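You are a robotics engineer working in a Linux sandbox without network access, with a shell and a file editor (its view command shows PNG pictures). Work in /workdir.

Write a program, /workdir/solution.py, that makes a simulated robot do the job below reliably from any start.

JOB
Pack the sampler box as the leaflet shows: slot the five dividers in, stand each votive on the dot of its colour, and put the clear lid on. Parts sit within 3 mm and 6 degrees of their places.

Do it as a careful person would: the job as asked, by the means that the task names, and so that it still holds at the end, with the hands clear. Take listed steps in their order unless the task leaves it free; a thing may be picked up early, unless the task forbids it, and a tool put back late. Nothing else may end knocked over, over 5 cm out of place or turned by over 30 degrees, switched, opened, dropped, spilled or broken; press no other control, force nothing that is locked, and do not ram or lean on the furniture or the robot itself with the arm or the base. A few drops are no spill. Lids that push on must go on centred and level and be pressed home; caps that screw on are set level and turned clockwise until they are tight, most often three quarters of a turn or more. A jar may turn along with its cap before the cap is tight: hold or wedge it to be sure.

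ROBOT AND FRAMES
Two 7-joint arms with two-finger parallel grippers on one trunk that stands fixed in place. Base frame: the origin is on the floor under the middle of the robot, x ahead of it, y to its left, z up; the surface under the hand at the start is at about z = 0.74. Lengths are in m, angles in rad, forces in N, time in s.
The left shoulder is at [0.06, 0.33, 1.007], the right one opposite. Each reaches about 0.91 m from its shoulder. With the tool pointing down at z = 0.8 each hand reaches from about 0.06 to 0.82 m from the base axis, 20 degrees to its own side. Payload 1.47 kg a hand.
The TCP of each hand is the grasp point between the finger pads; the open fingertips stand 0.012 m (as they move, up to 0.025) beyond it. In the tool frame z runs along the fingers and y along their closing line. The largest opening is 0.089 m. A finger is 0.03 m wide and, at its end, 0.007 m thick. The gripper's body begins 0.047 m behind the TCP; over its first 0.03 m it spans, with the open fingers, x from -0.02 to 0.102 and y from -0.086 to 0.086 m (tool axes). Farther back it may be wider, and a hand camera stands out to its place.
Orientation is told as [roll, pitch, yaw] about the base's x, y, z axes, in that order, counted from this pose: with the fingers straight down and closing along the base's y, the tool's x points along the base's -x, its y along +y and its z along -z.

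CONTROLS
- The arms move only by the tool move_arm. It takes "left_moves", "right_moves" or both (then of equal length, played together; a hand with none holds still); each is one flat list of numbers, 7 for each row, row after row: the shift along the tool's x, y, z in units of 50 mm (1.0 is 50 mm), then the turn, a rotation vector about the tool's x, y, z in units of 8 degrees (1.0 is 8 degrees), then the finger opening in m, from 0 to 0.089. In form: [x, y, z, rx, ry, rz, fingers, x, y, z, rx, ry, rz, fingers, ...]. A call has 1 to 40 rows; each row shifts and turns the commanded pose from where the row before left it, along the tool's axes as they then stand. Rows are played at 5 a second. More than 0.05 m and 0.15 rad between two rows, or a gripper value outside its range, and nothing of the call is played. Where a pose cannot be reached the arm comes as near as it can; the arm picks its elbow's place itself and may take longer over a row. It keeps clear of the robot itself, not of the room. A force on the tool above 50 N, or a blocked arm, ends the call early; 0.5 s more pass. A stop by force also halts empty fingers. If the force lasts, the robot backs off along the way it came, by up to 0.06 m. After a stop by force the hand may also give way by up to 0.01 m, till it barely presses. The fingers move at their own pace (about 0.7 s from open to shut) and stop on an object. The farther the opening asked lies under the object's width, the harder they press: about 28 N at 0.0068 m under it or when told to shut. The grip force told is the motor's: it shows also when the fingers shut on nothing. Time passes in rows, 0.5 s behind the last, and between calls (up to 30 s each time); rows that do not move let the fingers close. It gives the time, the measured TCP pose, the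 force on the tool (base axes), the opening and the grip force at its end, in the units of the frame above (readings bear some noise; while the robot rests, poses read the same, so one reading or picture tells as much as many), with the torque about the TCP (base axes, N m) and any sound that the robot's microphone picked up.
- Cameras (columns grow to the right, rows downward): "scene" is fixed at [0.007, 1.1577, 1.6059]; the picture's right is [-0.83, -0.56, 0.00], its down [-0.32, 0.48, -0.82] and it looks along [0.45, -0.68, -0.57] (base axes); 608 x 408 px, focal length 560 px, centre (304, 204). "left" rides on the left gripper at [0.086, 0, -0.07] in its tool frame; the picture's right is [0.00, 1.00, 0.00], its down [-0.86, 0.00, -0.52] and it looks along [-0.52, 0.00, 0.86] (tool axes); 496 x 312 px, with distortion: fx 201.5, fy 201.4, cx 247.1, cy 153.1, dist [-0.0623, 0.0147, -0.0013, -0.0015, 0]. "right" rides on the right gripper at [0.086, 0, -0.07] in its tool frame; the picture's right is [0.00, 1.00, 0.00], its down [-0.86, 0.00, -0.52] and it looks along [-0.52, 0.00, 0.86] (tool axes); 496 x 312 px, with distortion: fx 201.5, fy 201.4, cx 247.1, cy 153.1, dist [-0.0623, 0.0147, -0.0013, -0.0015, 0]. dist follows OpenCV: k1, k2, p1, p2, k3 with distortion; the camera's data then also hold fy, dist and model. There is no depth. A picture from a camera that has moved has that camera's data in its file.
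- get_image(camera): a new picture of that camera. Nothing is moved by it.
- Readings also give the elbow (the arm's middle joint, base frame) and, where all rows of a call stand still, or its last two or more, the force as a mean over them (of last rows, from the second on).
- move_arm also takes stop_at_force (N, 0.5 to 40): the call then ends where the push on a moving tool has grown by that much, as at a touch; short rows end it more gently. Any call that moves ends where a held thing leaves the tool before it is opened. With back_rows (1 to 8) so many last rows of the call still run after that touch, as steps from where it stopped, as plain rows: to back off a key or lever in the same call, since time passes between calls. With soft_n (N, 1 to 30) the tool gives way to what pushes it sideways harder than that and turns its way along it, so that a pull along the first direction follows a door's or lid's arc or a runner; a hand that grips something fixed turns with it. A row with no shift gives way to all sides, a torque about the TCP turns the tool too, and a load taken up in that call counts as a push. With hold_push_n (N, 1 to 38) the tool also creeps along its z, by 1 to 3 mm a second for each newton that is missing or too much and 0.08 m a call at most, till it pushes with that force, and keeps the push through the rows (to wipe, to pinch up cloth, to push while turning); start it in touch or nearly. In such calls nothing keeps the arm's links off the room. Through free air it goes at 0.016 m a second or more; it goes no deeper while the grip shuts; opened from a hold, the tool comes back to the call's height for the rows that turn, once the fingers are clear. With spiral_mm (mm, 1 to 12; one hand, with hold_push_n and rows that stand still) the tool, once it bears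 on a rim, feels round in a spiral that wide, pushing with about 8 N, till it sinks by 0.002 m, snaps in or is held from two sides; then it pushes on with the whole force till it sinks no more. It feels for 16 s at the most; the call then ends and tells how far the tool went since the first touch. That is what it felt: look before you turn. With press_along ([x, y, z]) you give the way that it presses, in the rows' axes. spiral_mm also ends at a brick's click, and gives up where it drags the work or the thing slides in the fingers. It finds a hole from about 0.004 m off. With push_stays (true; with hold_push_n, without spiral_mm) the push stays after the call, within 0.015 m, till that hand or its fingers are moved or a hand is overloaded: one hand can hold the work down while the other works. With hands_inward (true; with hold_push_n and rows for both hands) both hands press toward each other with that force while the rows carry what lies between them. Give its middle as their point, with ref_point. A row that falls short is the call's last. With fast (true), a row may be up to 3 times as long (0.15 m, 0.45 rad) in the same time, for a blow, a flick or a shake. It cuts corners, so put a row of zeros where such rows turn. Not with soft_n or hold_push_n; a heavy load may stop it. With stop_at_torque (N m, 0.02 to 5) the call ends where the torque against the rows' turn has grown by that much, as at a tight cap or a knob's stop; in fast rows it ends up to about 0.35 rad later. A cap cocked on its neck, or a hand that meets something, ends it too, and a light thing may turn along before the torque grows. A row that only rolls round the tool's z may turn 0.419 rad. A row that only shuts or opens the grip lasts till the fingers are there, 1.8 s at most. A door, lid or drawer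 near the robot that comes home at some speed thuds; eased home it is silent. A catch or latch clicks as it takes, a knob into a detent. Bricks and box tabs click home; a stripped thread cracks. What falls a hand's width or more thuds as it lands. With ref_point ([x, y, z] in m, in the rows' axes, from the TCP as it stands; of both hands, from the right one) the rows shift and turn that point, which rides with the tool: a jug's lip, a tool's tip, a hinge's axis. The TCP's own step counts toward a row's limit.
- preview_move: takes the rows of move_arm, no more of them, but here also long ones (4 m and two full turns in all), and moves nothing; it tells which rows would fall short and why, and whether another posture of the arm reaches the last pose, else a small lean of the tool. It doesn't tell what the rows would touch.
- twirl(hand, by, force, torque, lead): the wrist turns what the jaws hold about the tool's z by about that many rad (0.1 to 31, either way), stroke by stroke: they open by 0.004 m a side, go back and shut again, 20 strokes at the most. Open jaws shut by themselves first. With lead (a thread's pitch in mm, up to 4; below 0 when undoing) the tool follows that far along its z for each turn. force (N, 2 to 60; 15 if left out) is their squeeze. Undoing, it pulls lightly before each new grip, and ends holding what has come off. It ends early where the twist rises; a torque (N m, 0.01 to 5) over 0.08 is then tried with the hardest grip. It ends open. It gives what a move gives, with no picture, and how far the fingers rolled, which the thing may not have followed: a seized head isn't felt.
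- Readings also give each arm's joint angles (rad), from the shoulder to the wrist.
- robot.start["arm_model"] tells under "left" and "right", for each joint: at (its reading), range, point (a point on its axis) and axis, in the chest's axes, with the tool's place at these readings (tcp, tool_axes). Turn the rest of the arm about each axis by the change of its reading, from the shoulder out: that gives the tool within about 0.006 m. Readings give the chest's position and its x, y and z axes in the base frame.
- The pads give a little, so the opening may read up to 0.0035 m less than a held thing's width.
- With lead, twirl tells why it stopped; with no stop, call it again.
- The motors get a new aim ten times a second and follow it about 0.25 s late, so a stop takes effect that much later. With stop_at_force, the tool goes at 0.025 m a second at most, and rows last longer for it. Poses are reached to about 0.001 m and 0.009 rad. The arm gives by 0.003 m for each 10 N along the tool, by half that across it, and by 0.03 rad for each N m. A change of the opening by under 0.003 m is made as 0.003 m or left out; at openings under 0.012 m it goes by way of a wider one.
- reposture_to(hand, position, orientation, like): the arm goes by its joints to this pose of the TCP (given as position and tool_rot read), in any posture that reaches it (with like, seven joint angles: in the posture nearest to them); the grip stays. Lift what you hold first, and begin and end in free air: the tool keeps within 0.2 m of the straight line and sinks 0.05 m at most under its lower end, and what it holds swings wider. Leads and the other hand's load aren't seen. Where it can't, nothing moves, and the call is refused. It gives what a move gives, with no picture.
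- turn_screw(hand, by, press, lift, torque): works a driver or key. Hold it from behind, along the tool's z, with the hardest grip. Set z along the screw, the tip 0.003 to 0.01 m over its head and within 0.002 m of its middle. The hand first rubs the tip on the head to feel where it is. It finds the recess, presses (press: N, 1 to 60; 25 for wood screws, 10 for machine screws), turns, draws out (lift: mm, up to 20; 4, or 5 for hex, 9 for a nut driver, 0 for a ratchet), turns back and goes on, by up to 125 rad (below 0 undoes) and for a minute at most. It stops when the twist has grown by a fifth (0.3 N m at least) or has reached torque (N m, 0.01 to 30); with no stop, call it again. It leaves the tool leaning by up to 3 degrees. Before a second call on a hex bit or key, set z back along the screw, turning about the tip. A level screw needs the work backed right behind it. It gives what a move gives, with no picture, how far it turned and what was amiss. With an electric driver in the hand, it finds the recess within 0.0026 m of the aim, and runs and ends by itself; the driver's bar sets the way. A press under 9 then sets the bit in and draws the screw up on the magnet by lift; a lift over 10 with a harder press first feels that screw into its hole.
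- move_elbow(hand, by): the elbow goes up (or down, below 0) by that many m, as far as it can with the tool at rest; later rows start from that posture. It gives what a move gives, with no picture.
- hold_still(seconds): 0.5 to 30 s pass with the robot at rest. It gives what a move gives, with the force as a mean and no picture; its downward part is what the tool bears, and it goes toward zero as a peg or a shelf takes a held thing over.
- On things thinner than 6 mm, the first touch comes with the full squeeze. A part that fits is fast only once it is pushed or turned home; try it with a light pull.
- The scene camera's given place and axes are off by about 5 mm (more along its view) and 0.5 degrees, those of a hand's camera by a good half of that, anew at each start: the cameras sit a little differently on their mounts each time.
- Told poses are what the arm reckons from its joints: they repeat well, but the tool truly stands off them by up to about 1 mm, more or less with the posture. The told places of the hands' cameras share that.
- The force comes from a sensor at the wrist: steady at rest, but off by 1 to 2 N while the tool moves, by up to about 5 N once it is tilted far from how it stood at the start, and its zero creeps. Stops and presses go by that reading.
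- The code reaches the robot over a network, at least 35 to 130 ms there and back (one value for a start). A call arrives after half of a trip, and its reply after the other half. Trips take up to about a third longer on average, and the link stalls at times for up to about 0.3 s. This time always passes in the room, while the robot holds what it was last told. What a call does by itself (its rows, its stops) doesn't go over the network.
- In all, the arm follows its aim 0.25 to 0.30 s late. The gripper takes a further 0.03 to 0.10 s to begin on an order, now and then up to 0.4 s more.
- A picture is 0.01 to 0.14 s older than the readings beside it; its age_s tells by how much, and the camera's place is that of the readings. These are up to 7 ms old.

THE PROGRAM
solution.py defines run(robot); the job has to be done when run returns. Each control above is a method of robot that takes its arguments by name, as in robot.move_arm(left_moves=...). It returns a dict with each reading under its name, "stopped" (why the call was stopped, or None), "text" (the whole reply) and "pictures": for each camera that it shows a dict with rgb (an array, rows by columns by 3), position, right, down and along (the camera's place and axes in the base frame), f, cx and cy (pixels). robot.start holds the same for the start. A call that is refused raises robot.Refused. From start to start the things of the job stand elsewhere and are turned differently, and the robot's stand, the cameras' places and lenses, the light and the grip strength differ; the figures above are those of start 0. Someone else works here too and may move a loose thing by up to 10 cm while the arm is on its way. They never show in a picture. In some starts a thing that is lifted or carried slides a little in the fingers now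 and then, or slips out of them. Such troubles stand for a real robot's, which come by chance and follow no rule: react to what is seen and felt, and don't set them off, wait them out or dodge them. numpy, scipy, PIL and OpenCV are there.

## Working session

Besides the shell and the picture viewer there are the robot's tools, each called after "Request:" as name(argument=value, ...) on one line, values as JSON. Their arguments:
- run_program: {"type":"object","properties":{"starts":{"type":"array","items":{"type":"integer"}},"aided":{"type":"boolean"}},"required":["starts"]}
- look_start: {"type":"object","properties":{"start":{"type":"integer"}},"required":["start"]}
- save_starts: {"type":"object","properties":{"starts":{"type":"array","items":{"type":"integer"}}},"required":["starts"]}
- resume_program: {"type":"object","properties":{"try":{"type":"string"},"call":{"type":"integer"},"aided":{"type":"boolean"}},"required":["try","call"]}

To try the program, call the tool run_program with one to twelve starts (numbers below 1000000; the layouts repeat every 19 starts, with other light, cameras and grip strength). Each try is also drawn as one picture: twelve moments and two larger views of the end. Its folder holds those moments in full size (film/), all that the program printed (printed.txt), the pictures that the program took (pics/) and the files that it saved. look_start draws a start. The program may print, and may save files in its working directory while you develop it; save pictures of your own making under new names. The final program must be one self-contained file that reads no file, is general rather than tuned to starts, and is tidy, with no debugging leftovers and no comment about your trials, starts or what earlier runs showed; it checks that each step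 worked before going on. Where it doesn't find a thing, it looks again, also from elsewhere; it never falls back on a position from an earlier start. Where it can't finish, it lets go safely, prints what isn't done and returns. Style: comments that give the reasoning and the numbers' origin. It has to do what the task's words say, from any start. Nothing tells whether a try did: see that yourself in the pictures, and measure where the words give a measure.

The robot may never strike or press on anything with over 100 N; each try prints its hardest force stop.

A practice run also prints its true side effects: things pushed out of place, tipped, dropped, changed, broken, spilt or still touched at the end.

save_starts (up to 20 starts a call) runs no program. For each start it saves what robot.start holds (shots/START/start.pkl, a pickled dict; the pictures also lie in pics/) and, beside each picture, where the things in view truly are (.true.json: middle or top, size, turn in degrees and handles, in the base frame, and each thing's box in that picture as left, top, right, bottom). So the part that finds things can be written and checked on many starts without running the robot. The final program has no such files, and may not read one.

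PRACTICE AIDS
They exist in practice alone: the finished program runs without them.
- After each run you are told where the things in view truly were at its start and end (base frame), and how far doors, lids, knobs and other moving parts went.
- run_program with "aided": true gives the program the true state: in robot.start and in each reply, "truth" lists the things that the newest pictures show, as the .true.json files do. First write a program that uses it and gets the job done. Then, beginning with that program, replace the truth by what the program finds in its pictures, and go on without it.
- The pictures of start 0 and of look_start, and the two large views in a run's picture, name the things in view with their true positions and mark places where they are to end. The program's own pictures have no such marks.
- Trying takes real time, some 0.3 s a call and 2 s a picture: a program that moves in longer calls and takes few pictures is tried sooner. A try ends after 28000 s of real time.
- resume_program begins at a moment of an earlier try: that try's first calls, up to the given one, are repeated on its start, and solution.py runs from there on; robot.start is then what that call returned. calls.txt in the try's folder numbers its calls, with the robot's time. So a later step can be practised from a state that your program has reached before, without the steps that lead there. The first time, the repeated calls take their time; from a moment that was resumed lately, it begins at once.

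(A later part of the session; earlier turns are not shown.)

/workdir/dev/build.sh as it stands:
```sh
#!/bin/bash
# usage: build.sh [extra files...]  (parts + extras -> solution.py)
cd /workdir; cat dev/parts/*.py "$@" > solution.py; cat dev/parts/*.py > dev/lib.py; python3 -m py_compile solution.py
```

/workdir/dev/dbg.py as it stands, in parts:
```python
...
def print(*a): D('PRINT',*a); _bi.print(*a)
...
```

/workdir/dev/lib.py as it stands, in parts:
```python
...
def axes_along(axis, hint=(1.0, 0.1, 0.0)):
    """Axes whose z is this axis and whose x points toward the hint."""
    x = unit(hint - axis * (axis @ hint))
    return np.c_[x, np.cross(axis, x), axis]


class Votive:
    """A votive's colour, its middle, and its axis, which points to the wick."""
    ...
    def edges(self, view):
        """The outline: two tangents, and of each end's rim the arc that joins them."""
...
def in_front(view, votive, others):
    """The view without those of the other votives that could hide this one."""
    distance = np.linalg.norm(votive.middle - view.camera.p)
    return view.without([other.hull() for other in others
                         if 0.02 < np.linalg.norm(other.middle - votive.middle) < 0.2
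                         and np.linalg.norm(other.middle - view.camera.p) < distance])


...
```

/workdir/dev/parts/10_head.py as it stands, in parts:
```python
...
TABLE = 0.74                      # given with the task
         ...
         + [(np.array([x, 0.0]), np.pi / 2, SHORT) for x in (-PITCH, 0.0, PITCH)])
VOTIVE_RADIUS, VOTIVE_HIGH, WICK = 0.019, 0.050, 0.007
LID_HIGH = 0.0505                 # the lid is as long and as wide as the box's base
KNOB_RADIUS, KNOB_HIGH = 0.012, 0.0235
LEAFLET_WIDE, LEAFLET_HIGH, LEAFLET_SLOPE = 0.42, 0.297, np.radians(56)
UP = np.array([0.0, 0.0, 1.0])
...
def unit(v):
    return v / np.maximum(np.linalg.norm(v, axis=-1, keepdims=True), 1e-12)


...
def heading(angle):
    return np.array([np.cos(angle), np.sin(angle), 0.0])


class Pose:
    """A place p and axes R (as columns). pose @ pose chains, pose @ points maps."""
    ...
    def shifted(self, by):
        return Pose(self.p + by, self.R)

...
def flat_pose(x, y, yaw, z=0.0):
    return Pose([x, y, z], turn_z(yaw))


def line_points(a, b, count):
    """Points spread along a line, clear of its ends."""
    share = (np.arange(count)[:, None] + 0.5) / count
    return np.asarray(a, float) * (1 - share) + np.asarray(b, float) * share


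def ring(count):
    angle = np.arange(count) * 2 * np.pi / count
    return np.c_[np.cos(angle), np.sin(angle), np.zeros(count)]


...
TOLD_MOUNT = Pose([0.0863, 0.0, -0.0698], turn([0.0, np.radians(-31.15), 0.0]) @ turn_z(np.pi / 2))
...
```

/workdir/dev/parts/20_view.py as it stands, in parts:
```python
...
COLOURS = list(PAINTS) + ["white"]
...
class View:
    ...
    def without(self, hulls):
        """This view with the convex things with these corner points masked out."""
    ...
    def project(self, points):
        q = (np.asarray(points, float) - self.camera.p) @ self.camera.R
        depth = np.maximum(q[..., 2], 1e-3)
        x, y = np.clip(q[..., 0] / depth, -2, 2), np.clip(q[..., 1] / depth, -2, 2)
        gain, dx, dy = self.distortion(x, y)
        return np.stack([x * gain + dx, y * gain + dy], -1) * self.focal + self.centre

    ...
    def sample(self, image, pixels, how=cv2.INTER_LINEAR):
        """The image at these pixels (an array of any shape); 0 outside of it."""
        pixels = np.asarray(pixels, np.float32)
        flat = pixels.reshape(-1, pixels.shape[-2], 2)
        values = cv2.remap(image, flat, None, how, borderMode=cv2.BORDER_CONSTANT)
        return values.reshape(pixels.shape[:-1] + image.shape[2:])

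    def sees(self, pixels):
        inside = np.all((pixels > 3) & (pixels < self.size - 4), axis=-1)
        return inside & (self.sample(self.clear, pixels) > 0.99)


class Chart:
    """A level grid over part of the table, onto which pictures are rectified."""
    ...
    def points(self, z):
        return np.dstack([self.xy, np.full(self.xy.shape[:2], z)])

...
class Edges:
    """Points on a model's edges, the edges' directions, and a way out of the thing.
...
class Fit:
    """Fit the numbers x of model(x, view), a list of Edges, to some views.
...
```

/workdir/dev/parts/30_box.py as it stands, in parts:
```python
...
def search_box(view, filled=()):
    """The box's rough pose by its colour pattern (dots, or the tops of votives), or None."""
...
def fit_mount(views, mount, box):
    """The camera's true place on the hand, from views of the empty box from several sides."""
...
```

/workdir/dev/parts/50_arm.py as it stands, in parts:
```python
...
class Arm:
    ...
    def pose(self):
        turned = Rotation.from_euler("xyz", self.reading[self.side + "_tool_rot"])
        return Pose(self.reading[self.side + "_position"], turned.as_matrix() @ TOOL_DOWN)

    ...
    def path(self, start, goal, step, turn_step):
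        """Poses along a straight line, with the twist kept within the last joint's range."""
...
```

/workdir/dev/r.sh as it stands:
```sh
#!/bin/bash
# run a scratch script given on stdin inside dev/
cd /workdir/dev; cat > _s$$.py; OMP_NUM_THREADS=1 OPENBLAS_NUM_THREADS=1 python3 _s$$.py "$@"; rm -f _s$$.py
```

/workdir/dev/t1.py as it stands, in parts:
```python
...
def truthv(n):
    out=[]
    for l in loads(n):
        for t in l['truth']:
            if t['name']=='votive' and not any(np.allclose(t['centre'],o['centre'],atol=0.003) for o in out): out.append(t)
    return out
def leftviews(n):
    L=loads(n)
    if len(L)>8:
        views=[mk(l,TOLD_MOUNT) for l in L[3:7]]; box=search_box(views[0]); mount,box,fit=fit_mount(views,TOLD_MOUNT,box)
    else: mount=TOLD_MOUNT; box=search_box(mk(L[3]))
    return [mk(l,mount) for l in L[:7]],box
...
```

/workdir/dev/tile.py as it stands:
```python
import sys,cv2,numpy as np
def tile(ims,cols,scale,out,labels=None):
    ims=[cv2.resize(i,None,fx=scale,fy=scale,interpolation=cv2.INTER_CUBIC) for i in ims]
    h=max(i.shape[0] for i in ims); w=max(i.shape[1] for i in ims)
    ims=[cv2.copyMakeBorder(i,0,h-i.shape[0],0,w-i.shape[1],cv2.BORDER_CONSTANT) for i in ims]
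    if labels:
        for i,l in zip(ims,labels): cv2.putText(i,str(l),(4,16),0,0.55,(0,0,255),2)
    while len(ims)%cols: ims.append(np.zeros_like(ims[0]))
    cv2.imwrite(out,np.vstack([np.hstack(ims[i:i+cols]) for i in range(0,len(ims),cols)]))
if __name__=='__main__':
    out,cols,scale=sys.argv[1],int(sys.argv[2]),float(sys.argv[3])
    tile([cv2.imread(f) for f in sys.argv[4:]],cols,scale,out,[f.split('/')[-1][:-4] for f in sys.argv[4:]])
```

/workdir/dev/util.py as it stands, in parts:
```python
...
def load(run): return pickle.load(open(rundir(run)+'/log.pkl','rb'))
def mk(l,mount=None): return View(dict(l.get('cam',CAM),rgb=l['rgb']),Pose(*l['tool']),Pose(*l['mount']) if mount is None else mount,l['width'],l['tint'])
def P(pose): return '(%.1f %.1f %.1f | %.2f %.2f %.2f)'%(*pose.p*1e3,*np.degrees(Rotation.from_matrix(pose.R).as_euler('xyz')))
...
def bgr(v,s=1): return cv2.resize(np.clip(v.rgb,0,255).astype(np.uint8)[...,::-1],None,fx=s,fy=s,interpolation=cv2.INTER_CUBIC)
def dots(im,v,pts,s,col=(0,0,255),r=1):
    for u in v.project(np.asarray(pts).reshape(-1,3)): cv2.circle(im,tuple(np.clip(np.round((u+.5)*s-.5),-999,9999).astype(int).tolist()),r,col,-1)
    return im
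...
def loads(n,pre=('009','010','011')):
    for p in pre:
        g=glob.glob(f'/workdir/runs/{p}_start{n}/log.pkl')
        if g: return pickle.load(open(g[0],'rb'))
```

View /workdir/v/a.png

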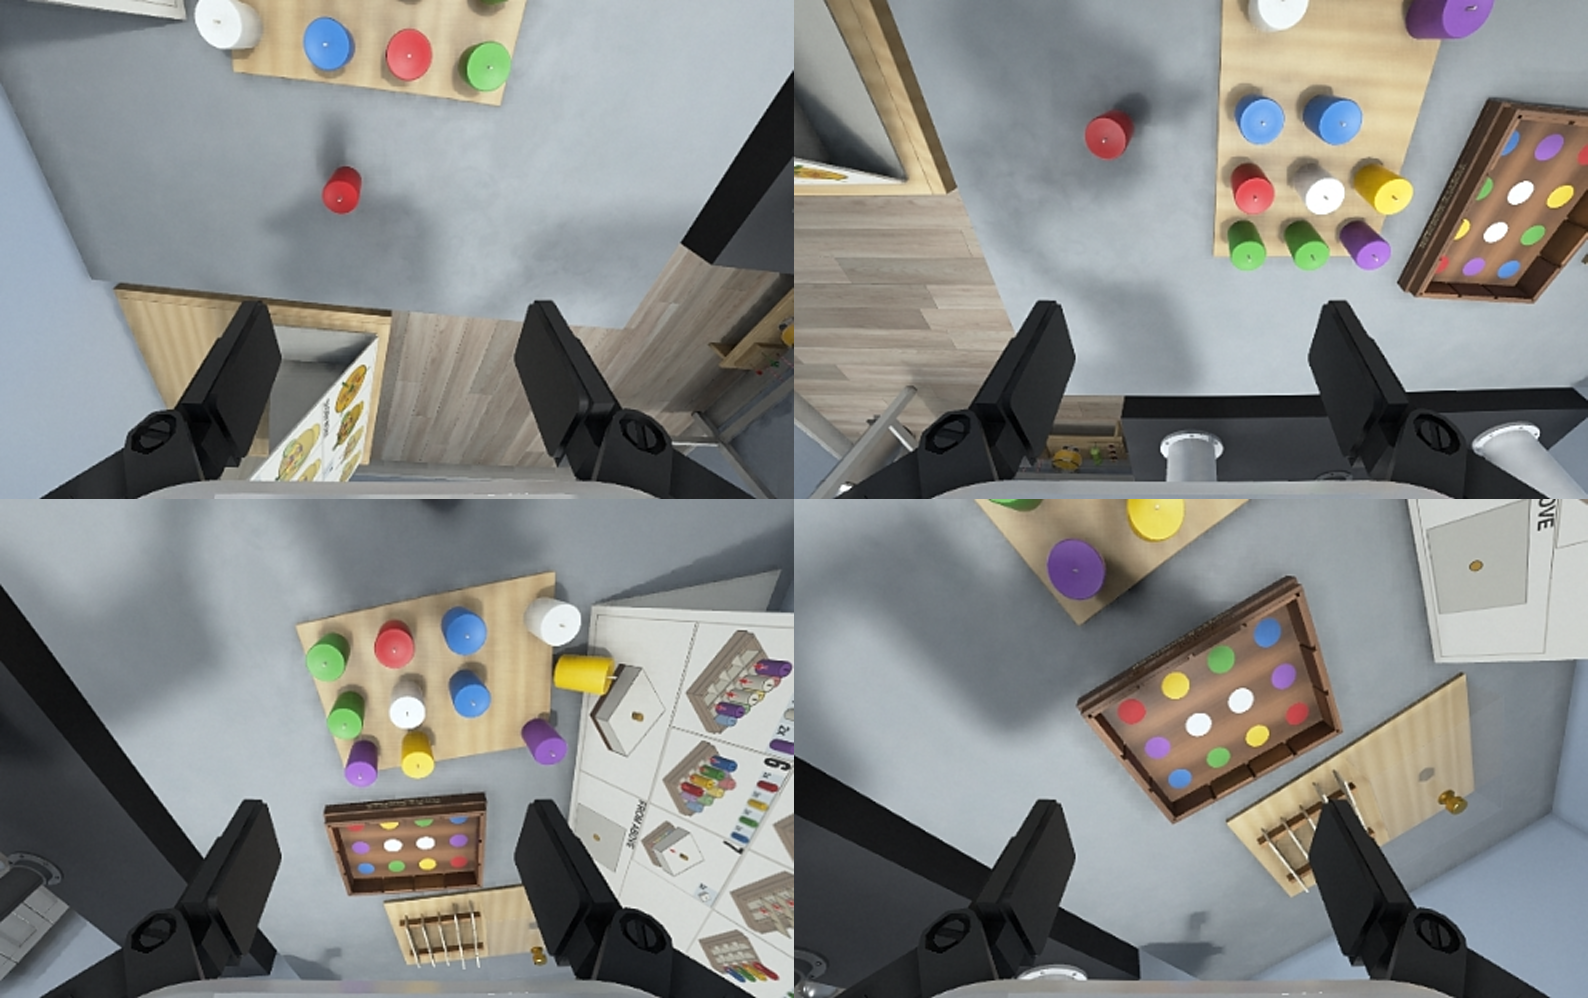

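```bash
cd /workdir/dev; ./r.sh <<'E'
from t1 import *
ims=[]
for n in (2,3):
  views,box=leftviews(n); tr=[t for t in truthv(n) if t['tilt']==0]
  for v in (views[1],views[2],views[3]):
    k=0
    for t in tr:
        vo=Votive('red',t['centre']); u=v.project(vo.middle[None])[0]
        if not (30<u[0]<466 and 30<u[1]<200) or k>=3: continue
        k+=1
        s=6; im=bgr(v,s)
        for e in vo.edges(v):
            sh=np.broadcast_to(e.shown,len(e.points)); dots(im,v,e.points[sh],s,(0,0,0),1)
        c=np.round(u*s).astype(int); ims.append(im[c[1]-165:c[1]+165,c[0]-165:c[0]+165])
tile(ims[:15],5,1,'/workdir/v/a.png')
E
```

```text
(no output)
```

View /workdir/v/a.png

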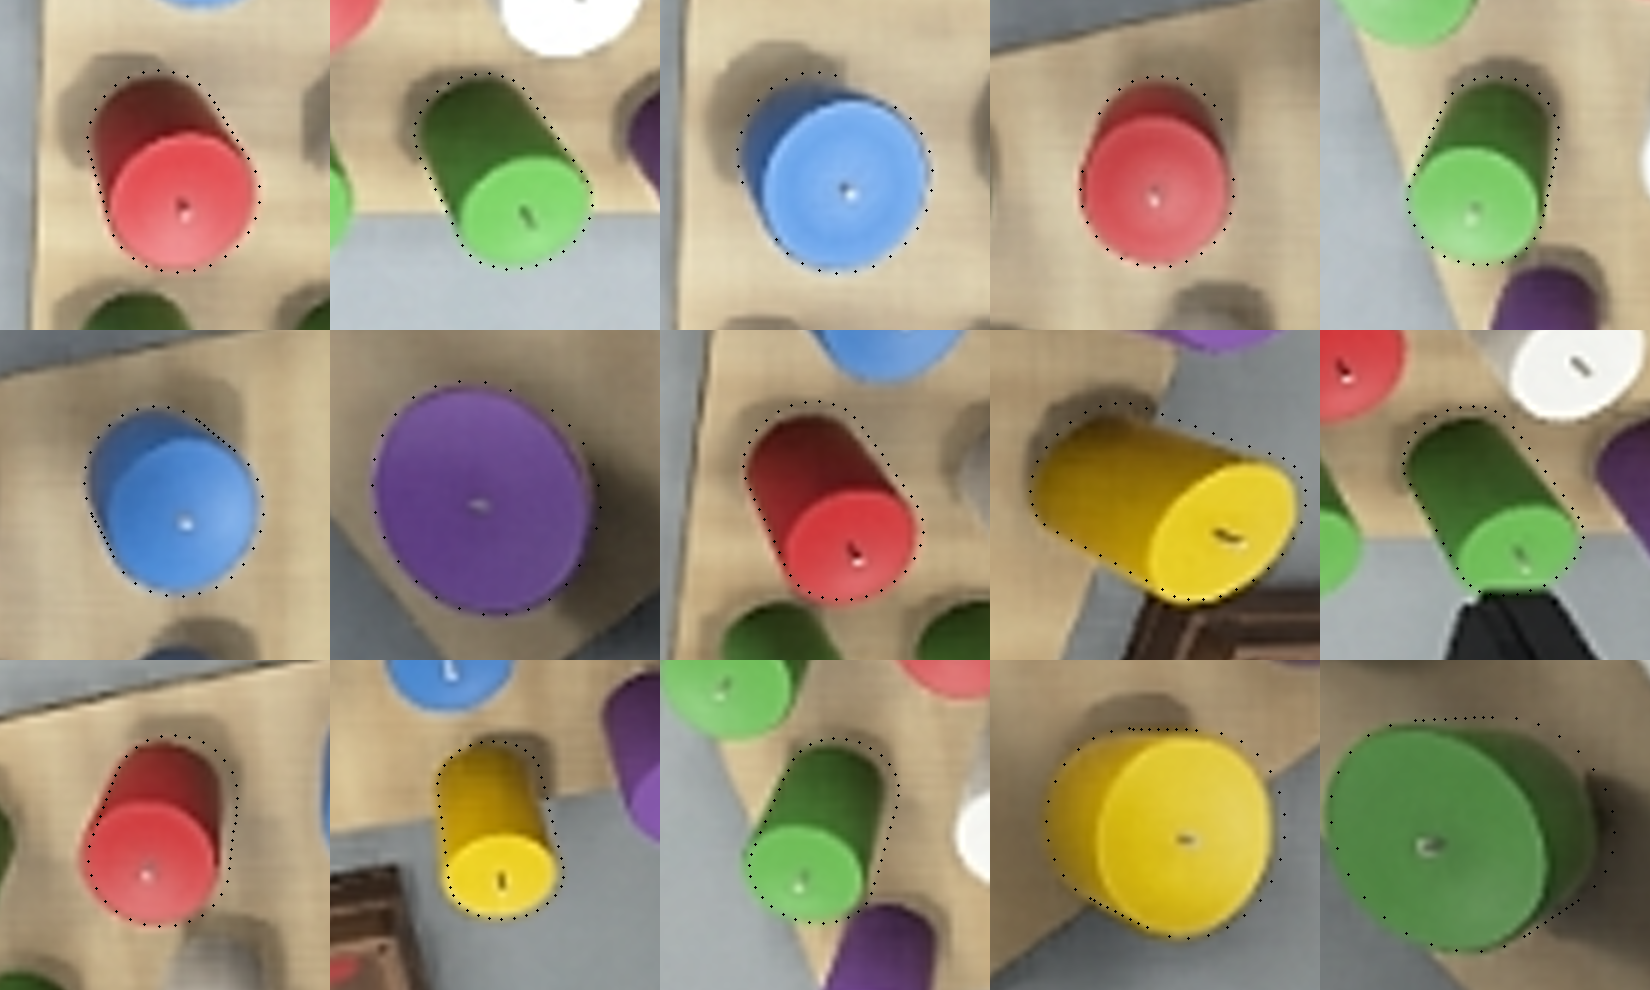

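```bash
cd /workdir/dev; ./r.sh <<'E'
from t1 import *
def edges(col,mid,view,rt,rb,zt,zb,rst,rsb):
    axis=UP; to_eye=view.camera.p-mid; axes=axes_along(axis,to_eye)
    touch=min(0.018/(to_eye@axes[:,0]),1.0); circle=ring(28); outward=circle@axes.T; E=[]
    for end,r,z in((-1,rb,zb),(1,rt,zt)):
        shown=circle[:,0]<=touch if end>0 else circle[:,0]>touch
        pts=mid+r*outward+z*axis
        E.append(Edges(pts,np.cross(axis,outward),unit(pts-mid),col,shown=shown))
    ss=np.linalg.norm(np.cross(unit(to_eye),axis))>0.25
    for side in(-1,1):
        out=axes@[touch,side*np.sqrt(1-touch**2),0]
        E.append(Edges(line_points(mid+rsb*out-0.025*axis,mid+rst*out+0.025*axis,8),axis,out,col,shown=ss))
    return E
R=[]
for n in (0,2,3,4,6,8):
  views,box=leftviews(n); tr=[t for t in truthv(n) if t['tilt']==0]
  for t in tr:
    c=np.array(t['centre']); vs=[v for v in views if v.sees(v.project(c[None]))[0]]
    if len(vs)<3: continue
    col=max(COLOURS[:5],key=lambda k:sum(v.sample(v.masks[k],v.project((c+[0,0,.025])[None]+0.008*ring(6))).sum() for v in vs))
    oth=[Votive('red',o['centre']) for o in tr]
    vs=[in_front(v,Votive(col,c),oth) for v in vs]
    f=Fit(vs,lambda x,v:edges(col,c+[x[0],x[1],0],v,*x[2:]),[0,0,.018,.018,.025,-.025,.018,.018],[.003]*8,(3,2,2))
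    if f.support>.8: R.append(np.r_[f.x*1e3,f.support])
R=np.array(R); print(len(R)); print(np.median(R,0)); print(R.std(0))
E
```

```text
33
[ -0.5819   0.6418  18.4084  17.34    24.5821 -24.4683  19.2019  17.3534   0.9015]
[1.0036 1.0064 0.4077 0.3962 1.3466 1.1058 0.4046 0.3966 0.047 ]
```

```bash
cd /workdir/dev; ./r.sh <<'E'
from t1 import *
ims=[]
for n in range(19):
  L=loads(n); t=[t for l in L for t in l['truth'] if 'leaf' in t['name']]
  if t: print(n,t[0]['centre'],t[0]['yaw'],t[0]['size'],t[0]['tilt'])
  if n<18:
    v=mk(L[2]); ims.append(bgr(v))
tile(ims,5,0.7,'/workdir/v/a.png',list(range(18)))
E
```

```text
(no output)
```

View /workdir/v/a.png

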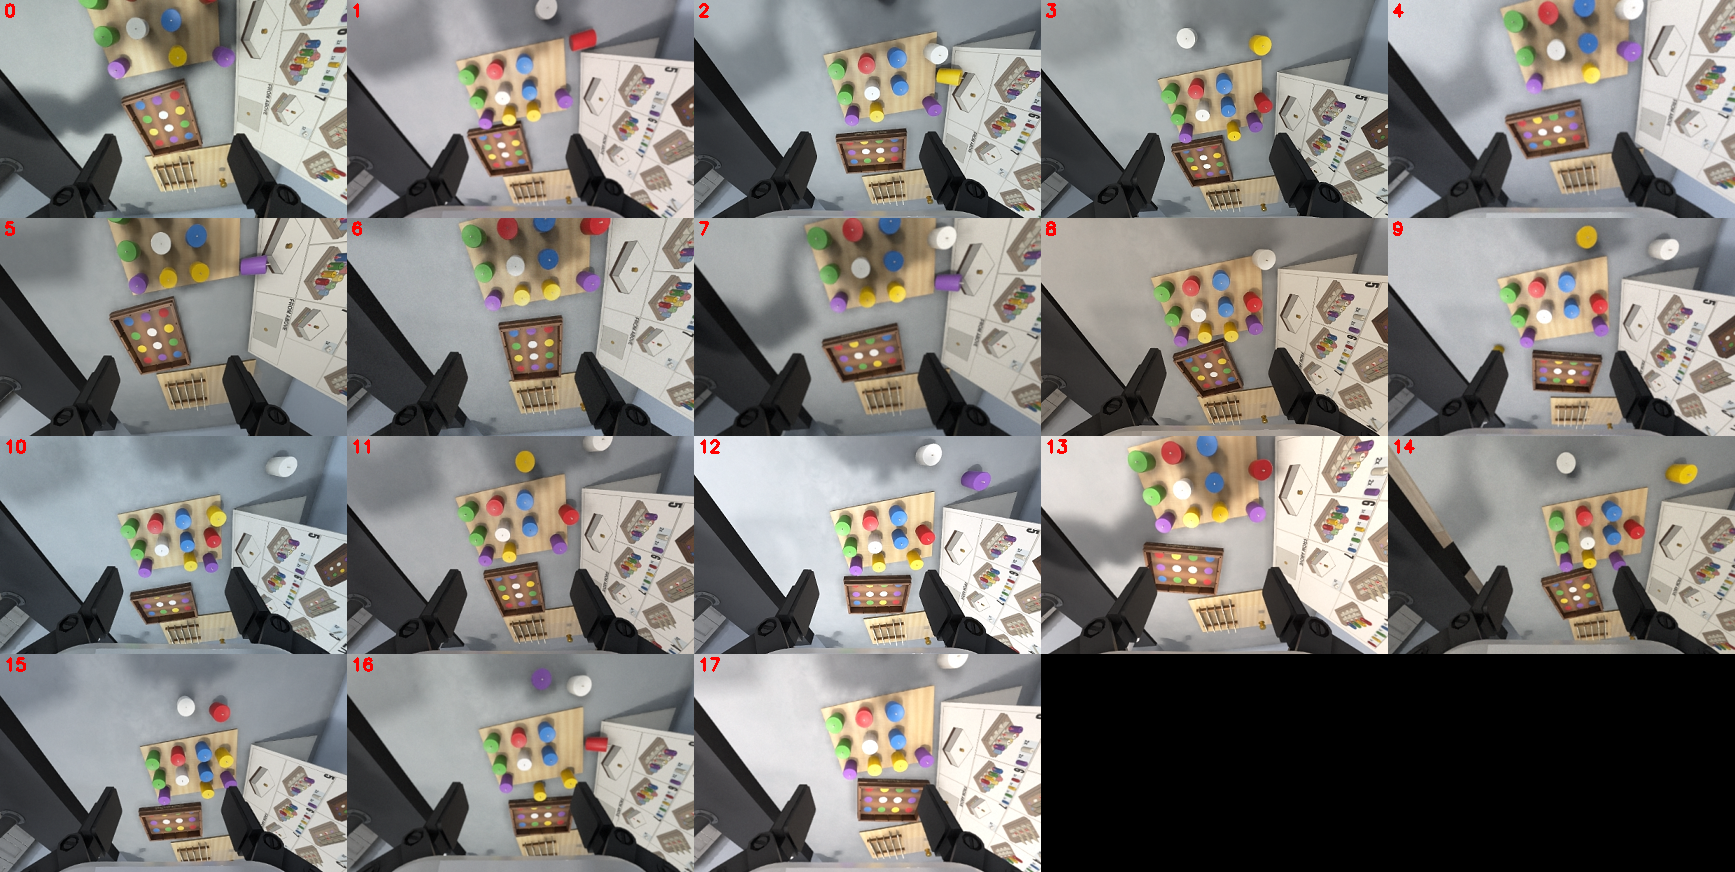

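```bash
cd /workdir/dev; python3 - <<'E'
import re
p='parts/10_head.py'; s=open(p).read()
s=s.replace("VOTIVE_RADIUS, VOTIVE_HIGH, WICK = 0.019, 0.050, 0.007\n",
"VOTIVE_RADIUS, VOTIVE_HIGH, WICK = 0.019, 0.050, 0.007\nFOOT_RADIUS, BEVEL = 0.0173, 0.0005        # a votive tapers, and its rims are eased\n")
open(p,'w').write(s)
E
cat > parts/40_votive.py <<'E'
# -------------------------------------------------------------- seeing the votives
def axes_along(axis, hint=(1.0, 0.1, 0.0)):
    """Axes whose z is this axis and whose x points toward the hint."""
    x = unit(hint - axis * (axis @ hint))
    return np.c_[x, np.cross(axis, x), axis]


class Votive:
    """A votive's colour, its middle, and its axis, which points to the wick."""

    def __init__(self, colour, middle, axis=UP):
        self.colour, self.middle, self.axis = colour, np.array(middle, float), np.array(axis, float)

    def moved(self, pose):
        return Votive(self.colour, pose @ self.middle, pose.R @ self.axis)

    @property
    def top(self):
        return self.middle + self.axis * VOTIVE_HIGH / 2

    @property
    def foot(self):
        return self.middle - self.axis * VOTIVE_HIGH / 2

    @property
    def upright(self):
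        return self.axis[2] > np.cos(0.2)

    def rings(self, count, levels):
        """Points round its side, on rings from the foot to the top."""
        circle = ring(count) @ axes_along(self.axis).T
        return line_between(self.foot + FOOT_RADIUS * circle, self.top + VOTIVE_RADIUS * circle,
                            np.linspace(0, 1, levels)[:, None, None]).reshape(-1, 3)

    def hull(self):
        return self.rings(16, 2)

    def cloud(self):
        return np.r_[self.rings(32, 6), [self.top + WICK * self.axis]]

    def edges(self, view):
        """The outline: two tangents, and of each end's rim the arc that joins them."""
        to_eye = view.camera.p - self.middle
        axes = axes_along(self.axis, to_eye)
        widening = (VOTIVE_RADIUS - FOOT_RADIUS) / VOTIVE_HIGH
        radius_at_eye = (VOTIVE_RADIUS + FOOT_RADIUS) / 2 + widening * (to_eye @ self.axis)
        touch = np.clip(radius_at_eye / (to_eye @ axes[:, 0]), -1, 1)   # cosine of the tangents' place
        circle = ring(28)
        outward = circle @ axes.T
        edges = []
        for end, radius in ((-1, FOOT_RADIUS), (1, VOTIVE_RADIUS - BEVEL)):
            face_shows = end * (to_eye @ self.axis) > VOTIVE_HIGH / 2
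            shown = circle[:, 0] <= touch if face_shows else circle[:, 0] > touch
            points = self.middle + radius * outward + end * self.axis * (VOTIVE_HIGH / 2 - BEVEL)
            edges.append(Edges(points, np.cross(self.axis, outward), unit(points - self.middle),
                               self.colour, shown=shown))
        for side in (-1, 1):
            out = axes @ [touch, side * np.sqrt(1 - touch ** 2), 0]
            points = line_points(self.foot + FOOT_RADIUS * out, self.top + VOTIVE_RADIUS * out, 8)
            edges.append(Edges(points, self.axis, out, self.colour, shown=abs(touch) < 0.6))
        return edges


def in_front(view, votive, others):
    """The view without those of the other votives that could hide this one."""
    distance = np.linalg.norm(votive.middle - view.camera.p)
    return view.without([other.hull() for other in others
                         if 0.025 < np.linalg.norm(other.middle - votive.middle) < 0.2
                         and np.linalg.norm(other.middle - view.camera.p) < distance])


def fit_votive(views, guess, spread, error=0.008):
    """Fit a votive's place and axis; spread is for x, y, z and two angles of tilt."""
    axes = axes_along(guess.axis)

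    def votive(x):
        return Votive(guess.colour, guess.middle + x[:3], unit(axes @ [x[3], x[4], 1.0]))

    nearest = min(np.linalg.norm(view.camera.p - guess.middle) for view in views)
    reach = max(error * views[0].focal[0] / nearest, 2.0)
    fit = Fit(views, lambda x, view: votive(x).edges(view), np.zeros(5), spread,
              [*np.geomspace(reach, 2.0, 4)])
    return votive(fit.x), fit


STANDING = [0.01, 0.01, 0.004, 1e-6, 1e-6]
TOPPLED = [0.01, 0.01, 0.005, 0.5, 0.5]


def fit_any_votive(views, colour, place):
    """The best fit of a votive near this place, standing or toppled in any direction."""
    best = fit_votive(views, Votive(colour, [*place[:2], TABLE + 0.029]), STANDING)
    if best[1].support > 0.85:
        return best
    # A toppled votive lies flat or leans on something: 70 degrees is near enough to both.
    for direction in ring(8):
        guess = Votive(colour, [*place[:2], TABLE + 0.024], unit(direction + 0.36 * UP))
        votive, fit = fit_votive(views, guess, TOPPLED)
        if fit.support > best[1].support + (0.1 if best[0].upright else 0.0) and not votive.upright:
            best = votive, fit
    return best


def votive_hints(views, chart, colour, z):
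    """Places where a disc of this colour lies at height z, the likeliest first."""
    points = chart.points(z)
    pixels = [view.project(points) for view in views]
    seen = [view.sees(p) for view, p in zip(views, pixels)]
    mask = "bright" if colour == "white" else colour
    share = sum(view.sample(view.masks[mask], p) * s for view, p, s in zip(views, pixels, seen))
    share = share / np.maximum(sum(seen), 1)
    # Taking off the wider surroundings leaves no peak on a large sheet.
    merit = (ndimage.gaussian_filter(share, 0.010 / chart.step)
             - ndimage.gaussian_filter(share, 0.030 / chart.step))
    peaks = np.argwhere((merit > 0.25) & (merit == ndimage.maximum_filter(merit, round(0.03 / chart.step))))
    return [(merit[i, j], points[i, j]) for i, j in sorted(peaks, key=lambda peak: -merit[tuple(peak)])]


E
python3 - <<'E'
p='/workdir/dev/parts/10_head.py'; s=open(p).read()
s=s.replace('''def line_points(a, b, count):
    """Points spread along a line, clear of its ends."""
    share = (np.arange(count)[:, None] + 0.5) / count
    return np.asarray(a, float) * (1 - share) + np.asarray(b, float) * share
''','''def line_between(a, b, share):
    return np.asarray(a, float) * (1 - share) + np.asarray(b, float) * share


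def line_points(a, b, count):
    """Points spread along a line, clear of its ends."""
    return line_between(a, b, (np.arange(count)[:, None] + 0.5) / count)
''')
open(p,'w').write(s)
E
cat > parts/45_lid.py <<'E'
# ---------------------------------------------------- seeing the leaflet and the lid
def leaflet_points(foot, across, up):
    """Points of the leaflet's face; foot is the middle of its lower edge, x into it."""
    across, up = np.broadcast_arrays(across, up)
    return foot @ np.stack([up * np.cos(LEAFLET_SLOPE), across, up * np.sin(LEAFLET_SLOPE)], -1)


def find_leaflet(views):
    """The pose of the leaflet's foot, or None. The paper is paler than the table."""
    chart = Chart([0.55, -0.5], [1.1, 0.6], 0.003)
    layers = []
    for view in views:
        pixels = view.project(chart.points(TABLE))
        layers.append((np.log(view.sample(view.balanced.min(2), pixels) + 0.05),
                       np.float32(view.sees(pixels) & (view.sample(view.saturation, pixels) < 0.12))))
    best, foot = 0.35, None
    for yaw in np.radians(np.arange(-20, 20.5, 1.0)):
        rise = 0
        for light, pale in layers:
            # The lightest of the ground before it, since a printed line is no step.
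            ground = np.max([np.roll(light, rows, 0) for rows in (1, 2, 3)], axis=0)
            rise = np.maximum(rise, np.clip((np.roll(light, -1, 0) - ground) / 0.1, 0, 1) * np.roll(pale, -1, 0))
        along = np.linspace(-0.5, 0.5, 29)[:, None] * LEAFLET_WIDE * heading(yaw + np.pi / 2)
        score = sum(chart.shifted(rise, by) for by in along) / len(along)
        if score.max() > best:
            best = score.max()
            foot = flat_pose(*chart.xy[np.unravel_index(score.argmax(), score.shape)], yaw, TABLE)
    return foot, best
E
./build.sh; cat > t1.py <<'E'
from util import *
import time
def truthv(n):
    out=[]
    for l in loads(n):
        for t in l['truth']:
            if t['name']=='votive' and not any(np.allclose(t['centre'],o['centre'],atol=0.003) for o in out): out.append(t)
    return out
def leftviews(n):
    L=loads(n); import os
    f=f'/workdir/v/lm{n}.pkl'
    if os.path.exists(f): mount,box=[Pose(*a) for a in pickle.load(open(f,'rb'))]
    else:
        if len(L)>8:
            views=[mk(l,TOLD_MOUNT) for l in L[3:7]]; box=search_box(views[0]); mount,box,fit=fit_mount(views,TOLD_MOUNT,box)
        else: mount=TOLD_MOUNT; box=search_box(mk(L[3]))
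        pickle.dump([(mount.p,mount.R),(box.p,box.R)],open(f,'wb'))
    return [mk(l,mount) for l in L[:7]],box
E
./r.sh <<'E'
from t1 import *
for n in range(19):
    views,box=leftviews(n); t=time.time()
    foot,b=find_leaflet(views[:4]); print(n,foot and P(foot),'%.2f'%b,'%.1f'%(time.time()-t))
E
```

```text
0 (784.0 199.0 740.0 | 0.00 0.00 0.00) 1.00 0.8
1 (787.0 55.0 740.0 | 0.00 0.00 0.00) 1.00 0.8
2 (838.0 49.0 740.0 | 0.00 0.00 0.00) 0.90 0.8
3 (784.0 -2.0 740.0 | 0.00 0.00 0.00) 1.00 0.9
4 (838.0 148.0 740.0 | 0.00 0.00 0.00) 1.00 0.8
5 (838.0 205.0 740.0 | 0.00 0.00 0.00) 0.93 0.8
6 (838.0 139.0 740.0 | 0.00 0.00 0.00) 0.97 0.8
7 (838.0 151.0 740.0 | 0.00 0.00 0.00) 0.83 0.8
8 (784.0 55.0 740.0 | 0.00 0.00 0.00) 1.00 0.8
9 (772.0 22.0 740.0 | 0.00 0.00 -1.00) 0.95 0.8
10 (778.0 -8.0 740.0 | 0.00 0.00 0.00) 1.00 0.8
11 (784.0 49.0 740.0 | 0.00 0.00 0.00) 1.00 0.6
12 (826.0 -8.0 740.0 | 0.00 0.00 2.00) 0.99 0.6
13 (784.0 154.0 740.0 | 0.00 0.00 0.00) 1.00 0.6
14 (550.0 220.0 740.0 | 0.00 0.00 0.00) 1.00 0.8
15 (826.0 -68.0 740.0 | 0.00 0.00 -2.00) 0.94 0.8
16 (838.0 -8.0 740.0 | 0.00 0.00 1.00) 0.88 0.8
17 (817.0 52.0 740.0 | 0.00 0.00 0.00) 1.00 0.8
18 (832.0 34.0 740.0 | 0.00 0.00 1.00) 0.90 0.8
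```

```bash
cd /workdir/dev; cat > parts/45_lid.py <<'E'
# ---------------------------------------------------- seeing the leaflet and the lid
def leaflet_points(foot, across, up):
    """Points of the leaflet's face; foot is the middle of its lower edge, x into it."""
    across, up = np.broadcast_arrays(across, up)
    return foot @ np.stack([up * np.cos(LEAFLET_SLOPE), across, up * np.sin(LEAFLET_SLOPE)], -1)


def leaflet_edges(foot):
    half, spread = LEAFLET_WIDE / 2, np.linspace(0.03, 0.97, 30)
    slope = leaflet_points(foot, 0.0, 1.0) - foot.p
    return [Edges(leaflet_points(foot, LEAFLET_WIDE * spread - half, 0.0), foot.R[:, 1], -slope, brighter=True),
            *(Edges(leaflet_points(foot, side * half, 0.15 * spread), slope, side * foot.R[:, 1], brighter=True)
              for side in (-1, 1))]


def find_leaflet(views):
    """The pose of the leaflet's foot, or None. The paper is paler than the table."""
    chart = Chart([0.55, -0.5], [1.1, 0.6], 0.003)
    rise = seen_by = 0
    for view in views:
        pixels = view.project(chart.points(TABLE))
        light = np.log(view.sample(view.balanced.min(2), pixels) + 0.05)
        seen = cv2.erode(np.float32(view.sees(pixels)), np.ones((9, 1)))
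        # The lightest of the ground before a point, since a printed line is no step.
        ground = np.max([np.roll(light, rows, 0) for rows in (1, 2, 3)], axis=0)
        paper = np.roll(view.sample(view.saturation, pixels) < 0.12, -1, 0)
        rise += np.float32(np.clip((np.roll(light, -1, 0) - ground) / 0.2, 0, 1) * paper * seen)
        seen_by += seen
    rise /= np.maximum(seen_by, 1)
    best, foot = 0.25, None
    for yaw in np.radians(np.arange(-20, 20.5, 1.0)):
        along = np.linspace(-0.5, 0.5, 57)[:, None] * LEAFLET_WIDE * heading(yaw + np.pi / 2)
        score = sum(chart.shifted(rise, by) for by in along) / len(along)
        if score.max() > best:
            best, foot = score.max(), [*chart.xy[np.unravel_index(score.argmax(), score.shape)], yaw]
    if foot is None:
        return None, best
    fit = Fit(views, lambda x, view: leaflet_edges(flat_pose(*x, TABLE)), foot, [0.005, 0.03, 0.02], (16, 8, 4, 2))
    return flat_pose(*fit.x, TABLE), (best, fit.support, *foot)
E
./build.sh; ./r.sh <<'E'
from t1 import *
ims=[]
for n in range(19):
    views,box=leftviews(n); t=time.time()
    foot,b=find_leaflet(views[:4]); print(n,foot and P(foot),np.round(b,3),'%.1f'%(time.time()-t))
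    v=views[2]; im=bgr(v)
    for e in leaflet_edges(foot): dots(im,v,e.points,1)
    ims.append(im[:,200:])
tile(ims,7,0.85,'/workdir/v/a.png',list(range(19)))
E
```

```text
0 (784.1 196.8 740.0 | 0.00 0.00 -0.51) [0.994 0.598 0.784 0.202 0.   ] 0.9
1 (787.0 56.8 740.0 | 0.00 0.00 0.63) [0.958 0.568 0.787 0.052 0.   ] 0.9
2 (836.2 51.9 740.0 | 0.00 0.00 -1.27) [0.868 0.561 0.838 0.049 0.   ] 0.9
3 (782.5 -1.1 740.0 | 0.00 0.00 -0.13) [ 0.997  0.615  0.784 -0.002  0.   ] 0.9
4 (828.4 157.3 740.0 | 0.00 0.00 -2.70) [0.979 0.495 0.838 0.148 0.   ] 0.8
5 (834.0 209.5 740.0 | 0.00 0.00 -1.95) [0.887 0.398 0.841 0.208 0.   ] 0.9
6 (829.5 159.8 740.0 | 0.00 0.00 -2.30) [0.966 0.471 0.838 0.145 0.   ] 0.9
7 (829.0 155.8 740.0 | 0.00 0.00 -2.98) [0.777 0.472 0.838 0.148 0.   ] 0.8
8 (785.7 52.3 740.0 | 0.00 0.00 -1.11) [0.999 0.543 0.787 0.049 0.   ] 0.8
9 (772.6 29.4 740.0 | 0.00 0.00 -1.64) [ 0.881  0.634  0.772  0.01  -0.017] 0.9
10 (775.9 -5.9 740.0 | 0.00 0.00 -0.87) [ 0.999  0.482  0.778 -0.008  0.   ] 1.1
11 (783.4 49.5 740.0 | 0.00 0.00 -0.69) [0.995 0.579 0.784 0.049 0.   ] 1.1
12 (826.2 -8.0 740.0 | 0.00 0.00 1.70) [ 0.951  0.604  0.826 -0.008  0.035] 0.9
13 (785.0 158.1 740.0 | 0.00 0.00 0.28) [0.979 0.6   0.784 0.154 0.   ] 1.1
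14 (540.8 243.3 740.0 | 0.00 0.00 2.92) [0.98  0.119 0.55  0.235 0.   ] 1.0
15 (825.4 -65.4 740.0 | 0.00 0.00 -2.98) [ 0.868  0.688  0.826 -0.053 -0.052] 0.9
16 (837.6 -0.4 740.0 | 0.00 0.00 -1.57) [ 0.866  0.674  0.838 -0.002  0.   ] 1.1
17 (813.8 52.5 740.0 | 0.00 0.00 -0.74) [0.994 0.549 0.817 0.049 0.017] 1.4
18 (828.0 36.6 740.0 | 0.00 0.00 -0.80) [0.846 0.591 0.832 0.034 0.017] 0.9
```

View /workdir/v/a.png

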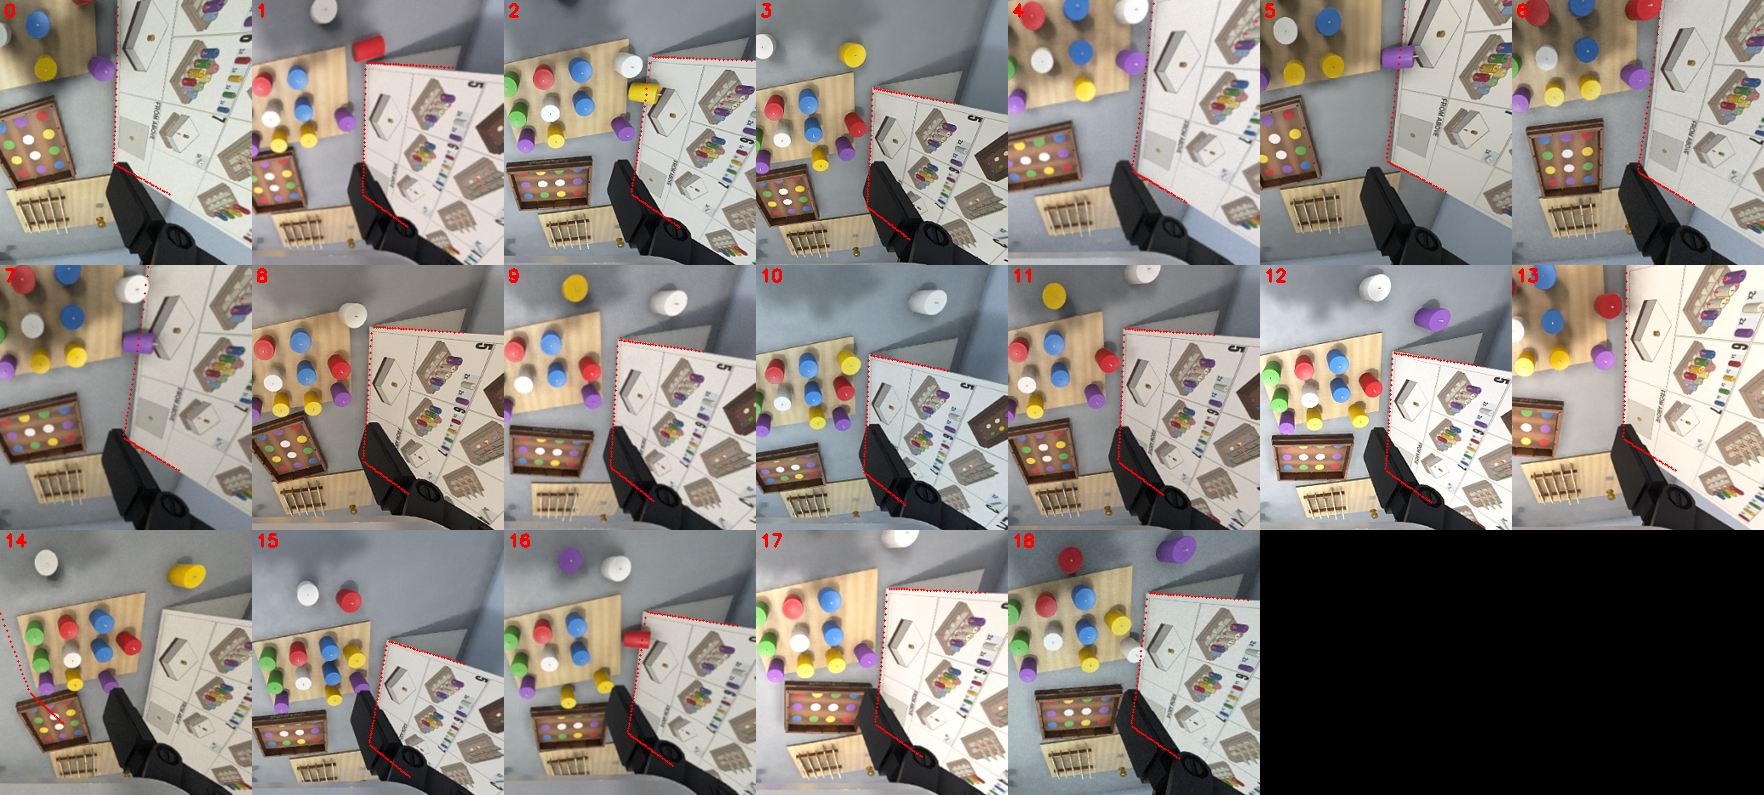

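```bash
cd /workdir/dev; cat > parts/45_lid.py <<'E'
# ---------------------------------------------------- seeing the leaflet and the lid
def find_leaflet(views):
    """The middle of the leaflet's lower edge, with x pointing into it, or None."""
    chart = Chart([0.55, -0.5], [1.1, 0.6], 0.003)
    rise = seen_by = 0
    for view in views:
        pixels = view.project(chart.points(TABLE))
        light = np.log(view.sample(view.balanced.min(2), pixels) + 0.05)
        seen = cv2.erode(np.float32(view.sees(pixels)), np.ones((9, 1)), borderValue=0)
        # Paper is paler than the table. The lightest of the ground before a point is
        # taken, since a printed line is no step.
        ground = np.max([np.roll(light, rows, 0) for rows in (1, 2, 3)], axis=0)
        paper = np.roll(view.sample(view.saturation, pixels) < 0.12, -1, 0)
        rise += np.float32(np.clip((np.roll(light, -1, 0) - ground) / 0.2, 0, 1) * paper * seen)
        seen_by += seen
    rise /= np.maximum(seen_by, 1)
    best, foot = 0.45, None       # the share of the edge that must show
    for yaw in np.radians(np.arange(-20, 20.5, 1.0)):
        along = np.linspace(-0.5, 0.5, 57)[:, None] * LEAFLET_WIDE * heading(yaw + np.pi / 2)
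        score = sum(chart.shifted(rise, by) for by in along) / len(along)
        if score.max() > best:
            best = score.max()
            foot = flat_pose(*chart.xy[np.unravel_index(score.argmax(), score.shape)], yaw, TABLE)
    return foot


def leaflet_cloud(foot):
    """Points on the wedge that bears the leaflet: its sloping face and its two sides."""
    half = LEAFLET_WIDE / 2 + 0.004
    across, up = (grid.ravel() for grid in np.meshgrid(np.linspace(-half, half, 61),
                                                       np.linspace(0, LEAFLET_HIGH, 43)))
    face = np.c_[up * np.cos(LEAFLET_SLOPE), across, up * np.sin(LEAFLET_SLOPE)]
    sides = [face[np.abs(across) == half] * [1, 1, share] for share in np.linspace(0, 0.9, 10)]
    return foot @ np.concatenate([face, *sides])


E
./build.sh; ./r.sh <<'E'
from t1 import *
views,box=leftviews(14); print(P(find_leaflet(views[:4])))
for n in range(19):
    tr=truthv(n); print(n,len(tr),[(t['centre'],t['tilt']) for t in tr if t['tilt'] or abs(t['centre'][2]-.769)>.005 or abs(t['centre'][2]-.769)<.003])
views,box=leftviews(18)
tile([bgr(views[2],5)[300:900,1400:2200],bgr(leftviews(1)[0][2],5)[100:700,1400:2200]],2,1,'/workdir/v/a.png')
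E
```

```text
(889.0 -8.0 740.0 | 0.00 0.00 1.00)
0 10 []
1 10 []
2 12 [([0.819, 0.199, 0.769], 47)]
3 10 []
4 10 []
5 10 [([0.818, 0.275, 0.768], 54)]
6 10 []
7 10 [([0.818, 0.232, 0.769], 49)]
8 10 []
9 10 []
10 10 []
11 10 []
12 10 []
13 10 []
14 10 []
15 10 []
16 10 []
17 10 []
18 10 []
```

View /workdir/v/a.png

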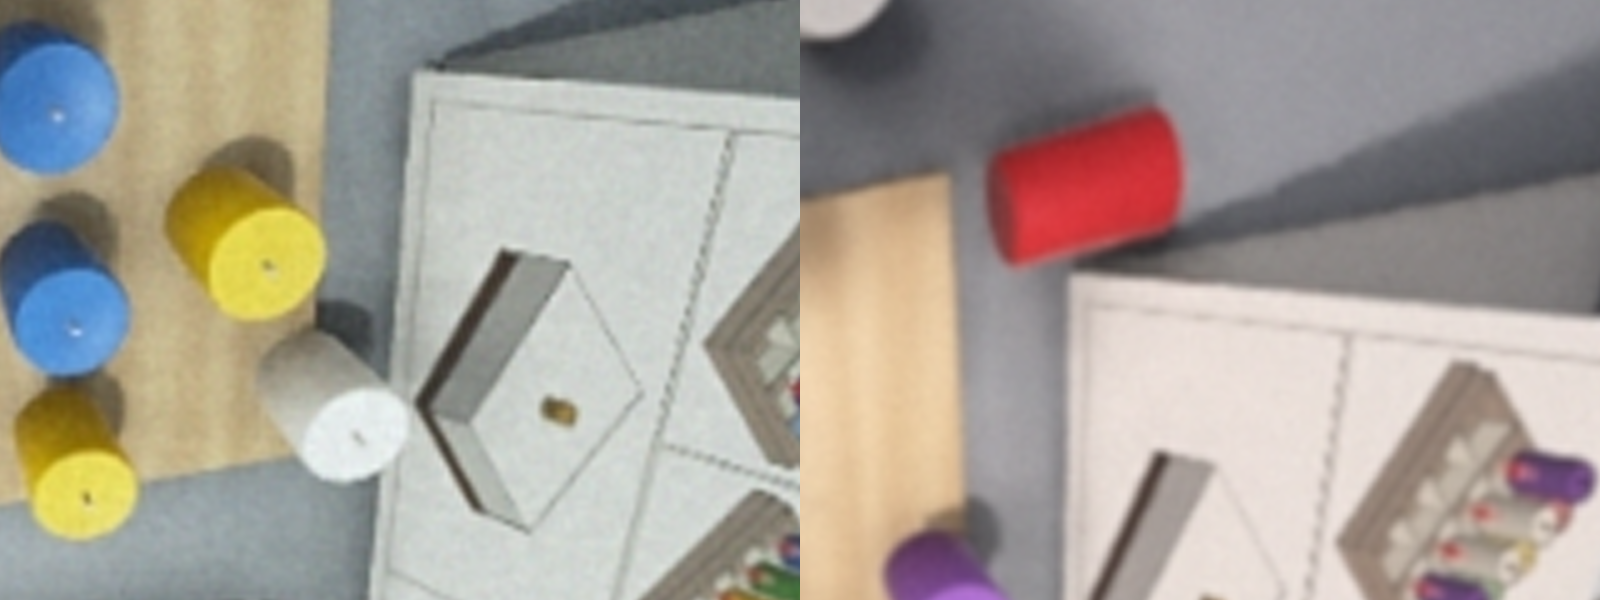

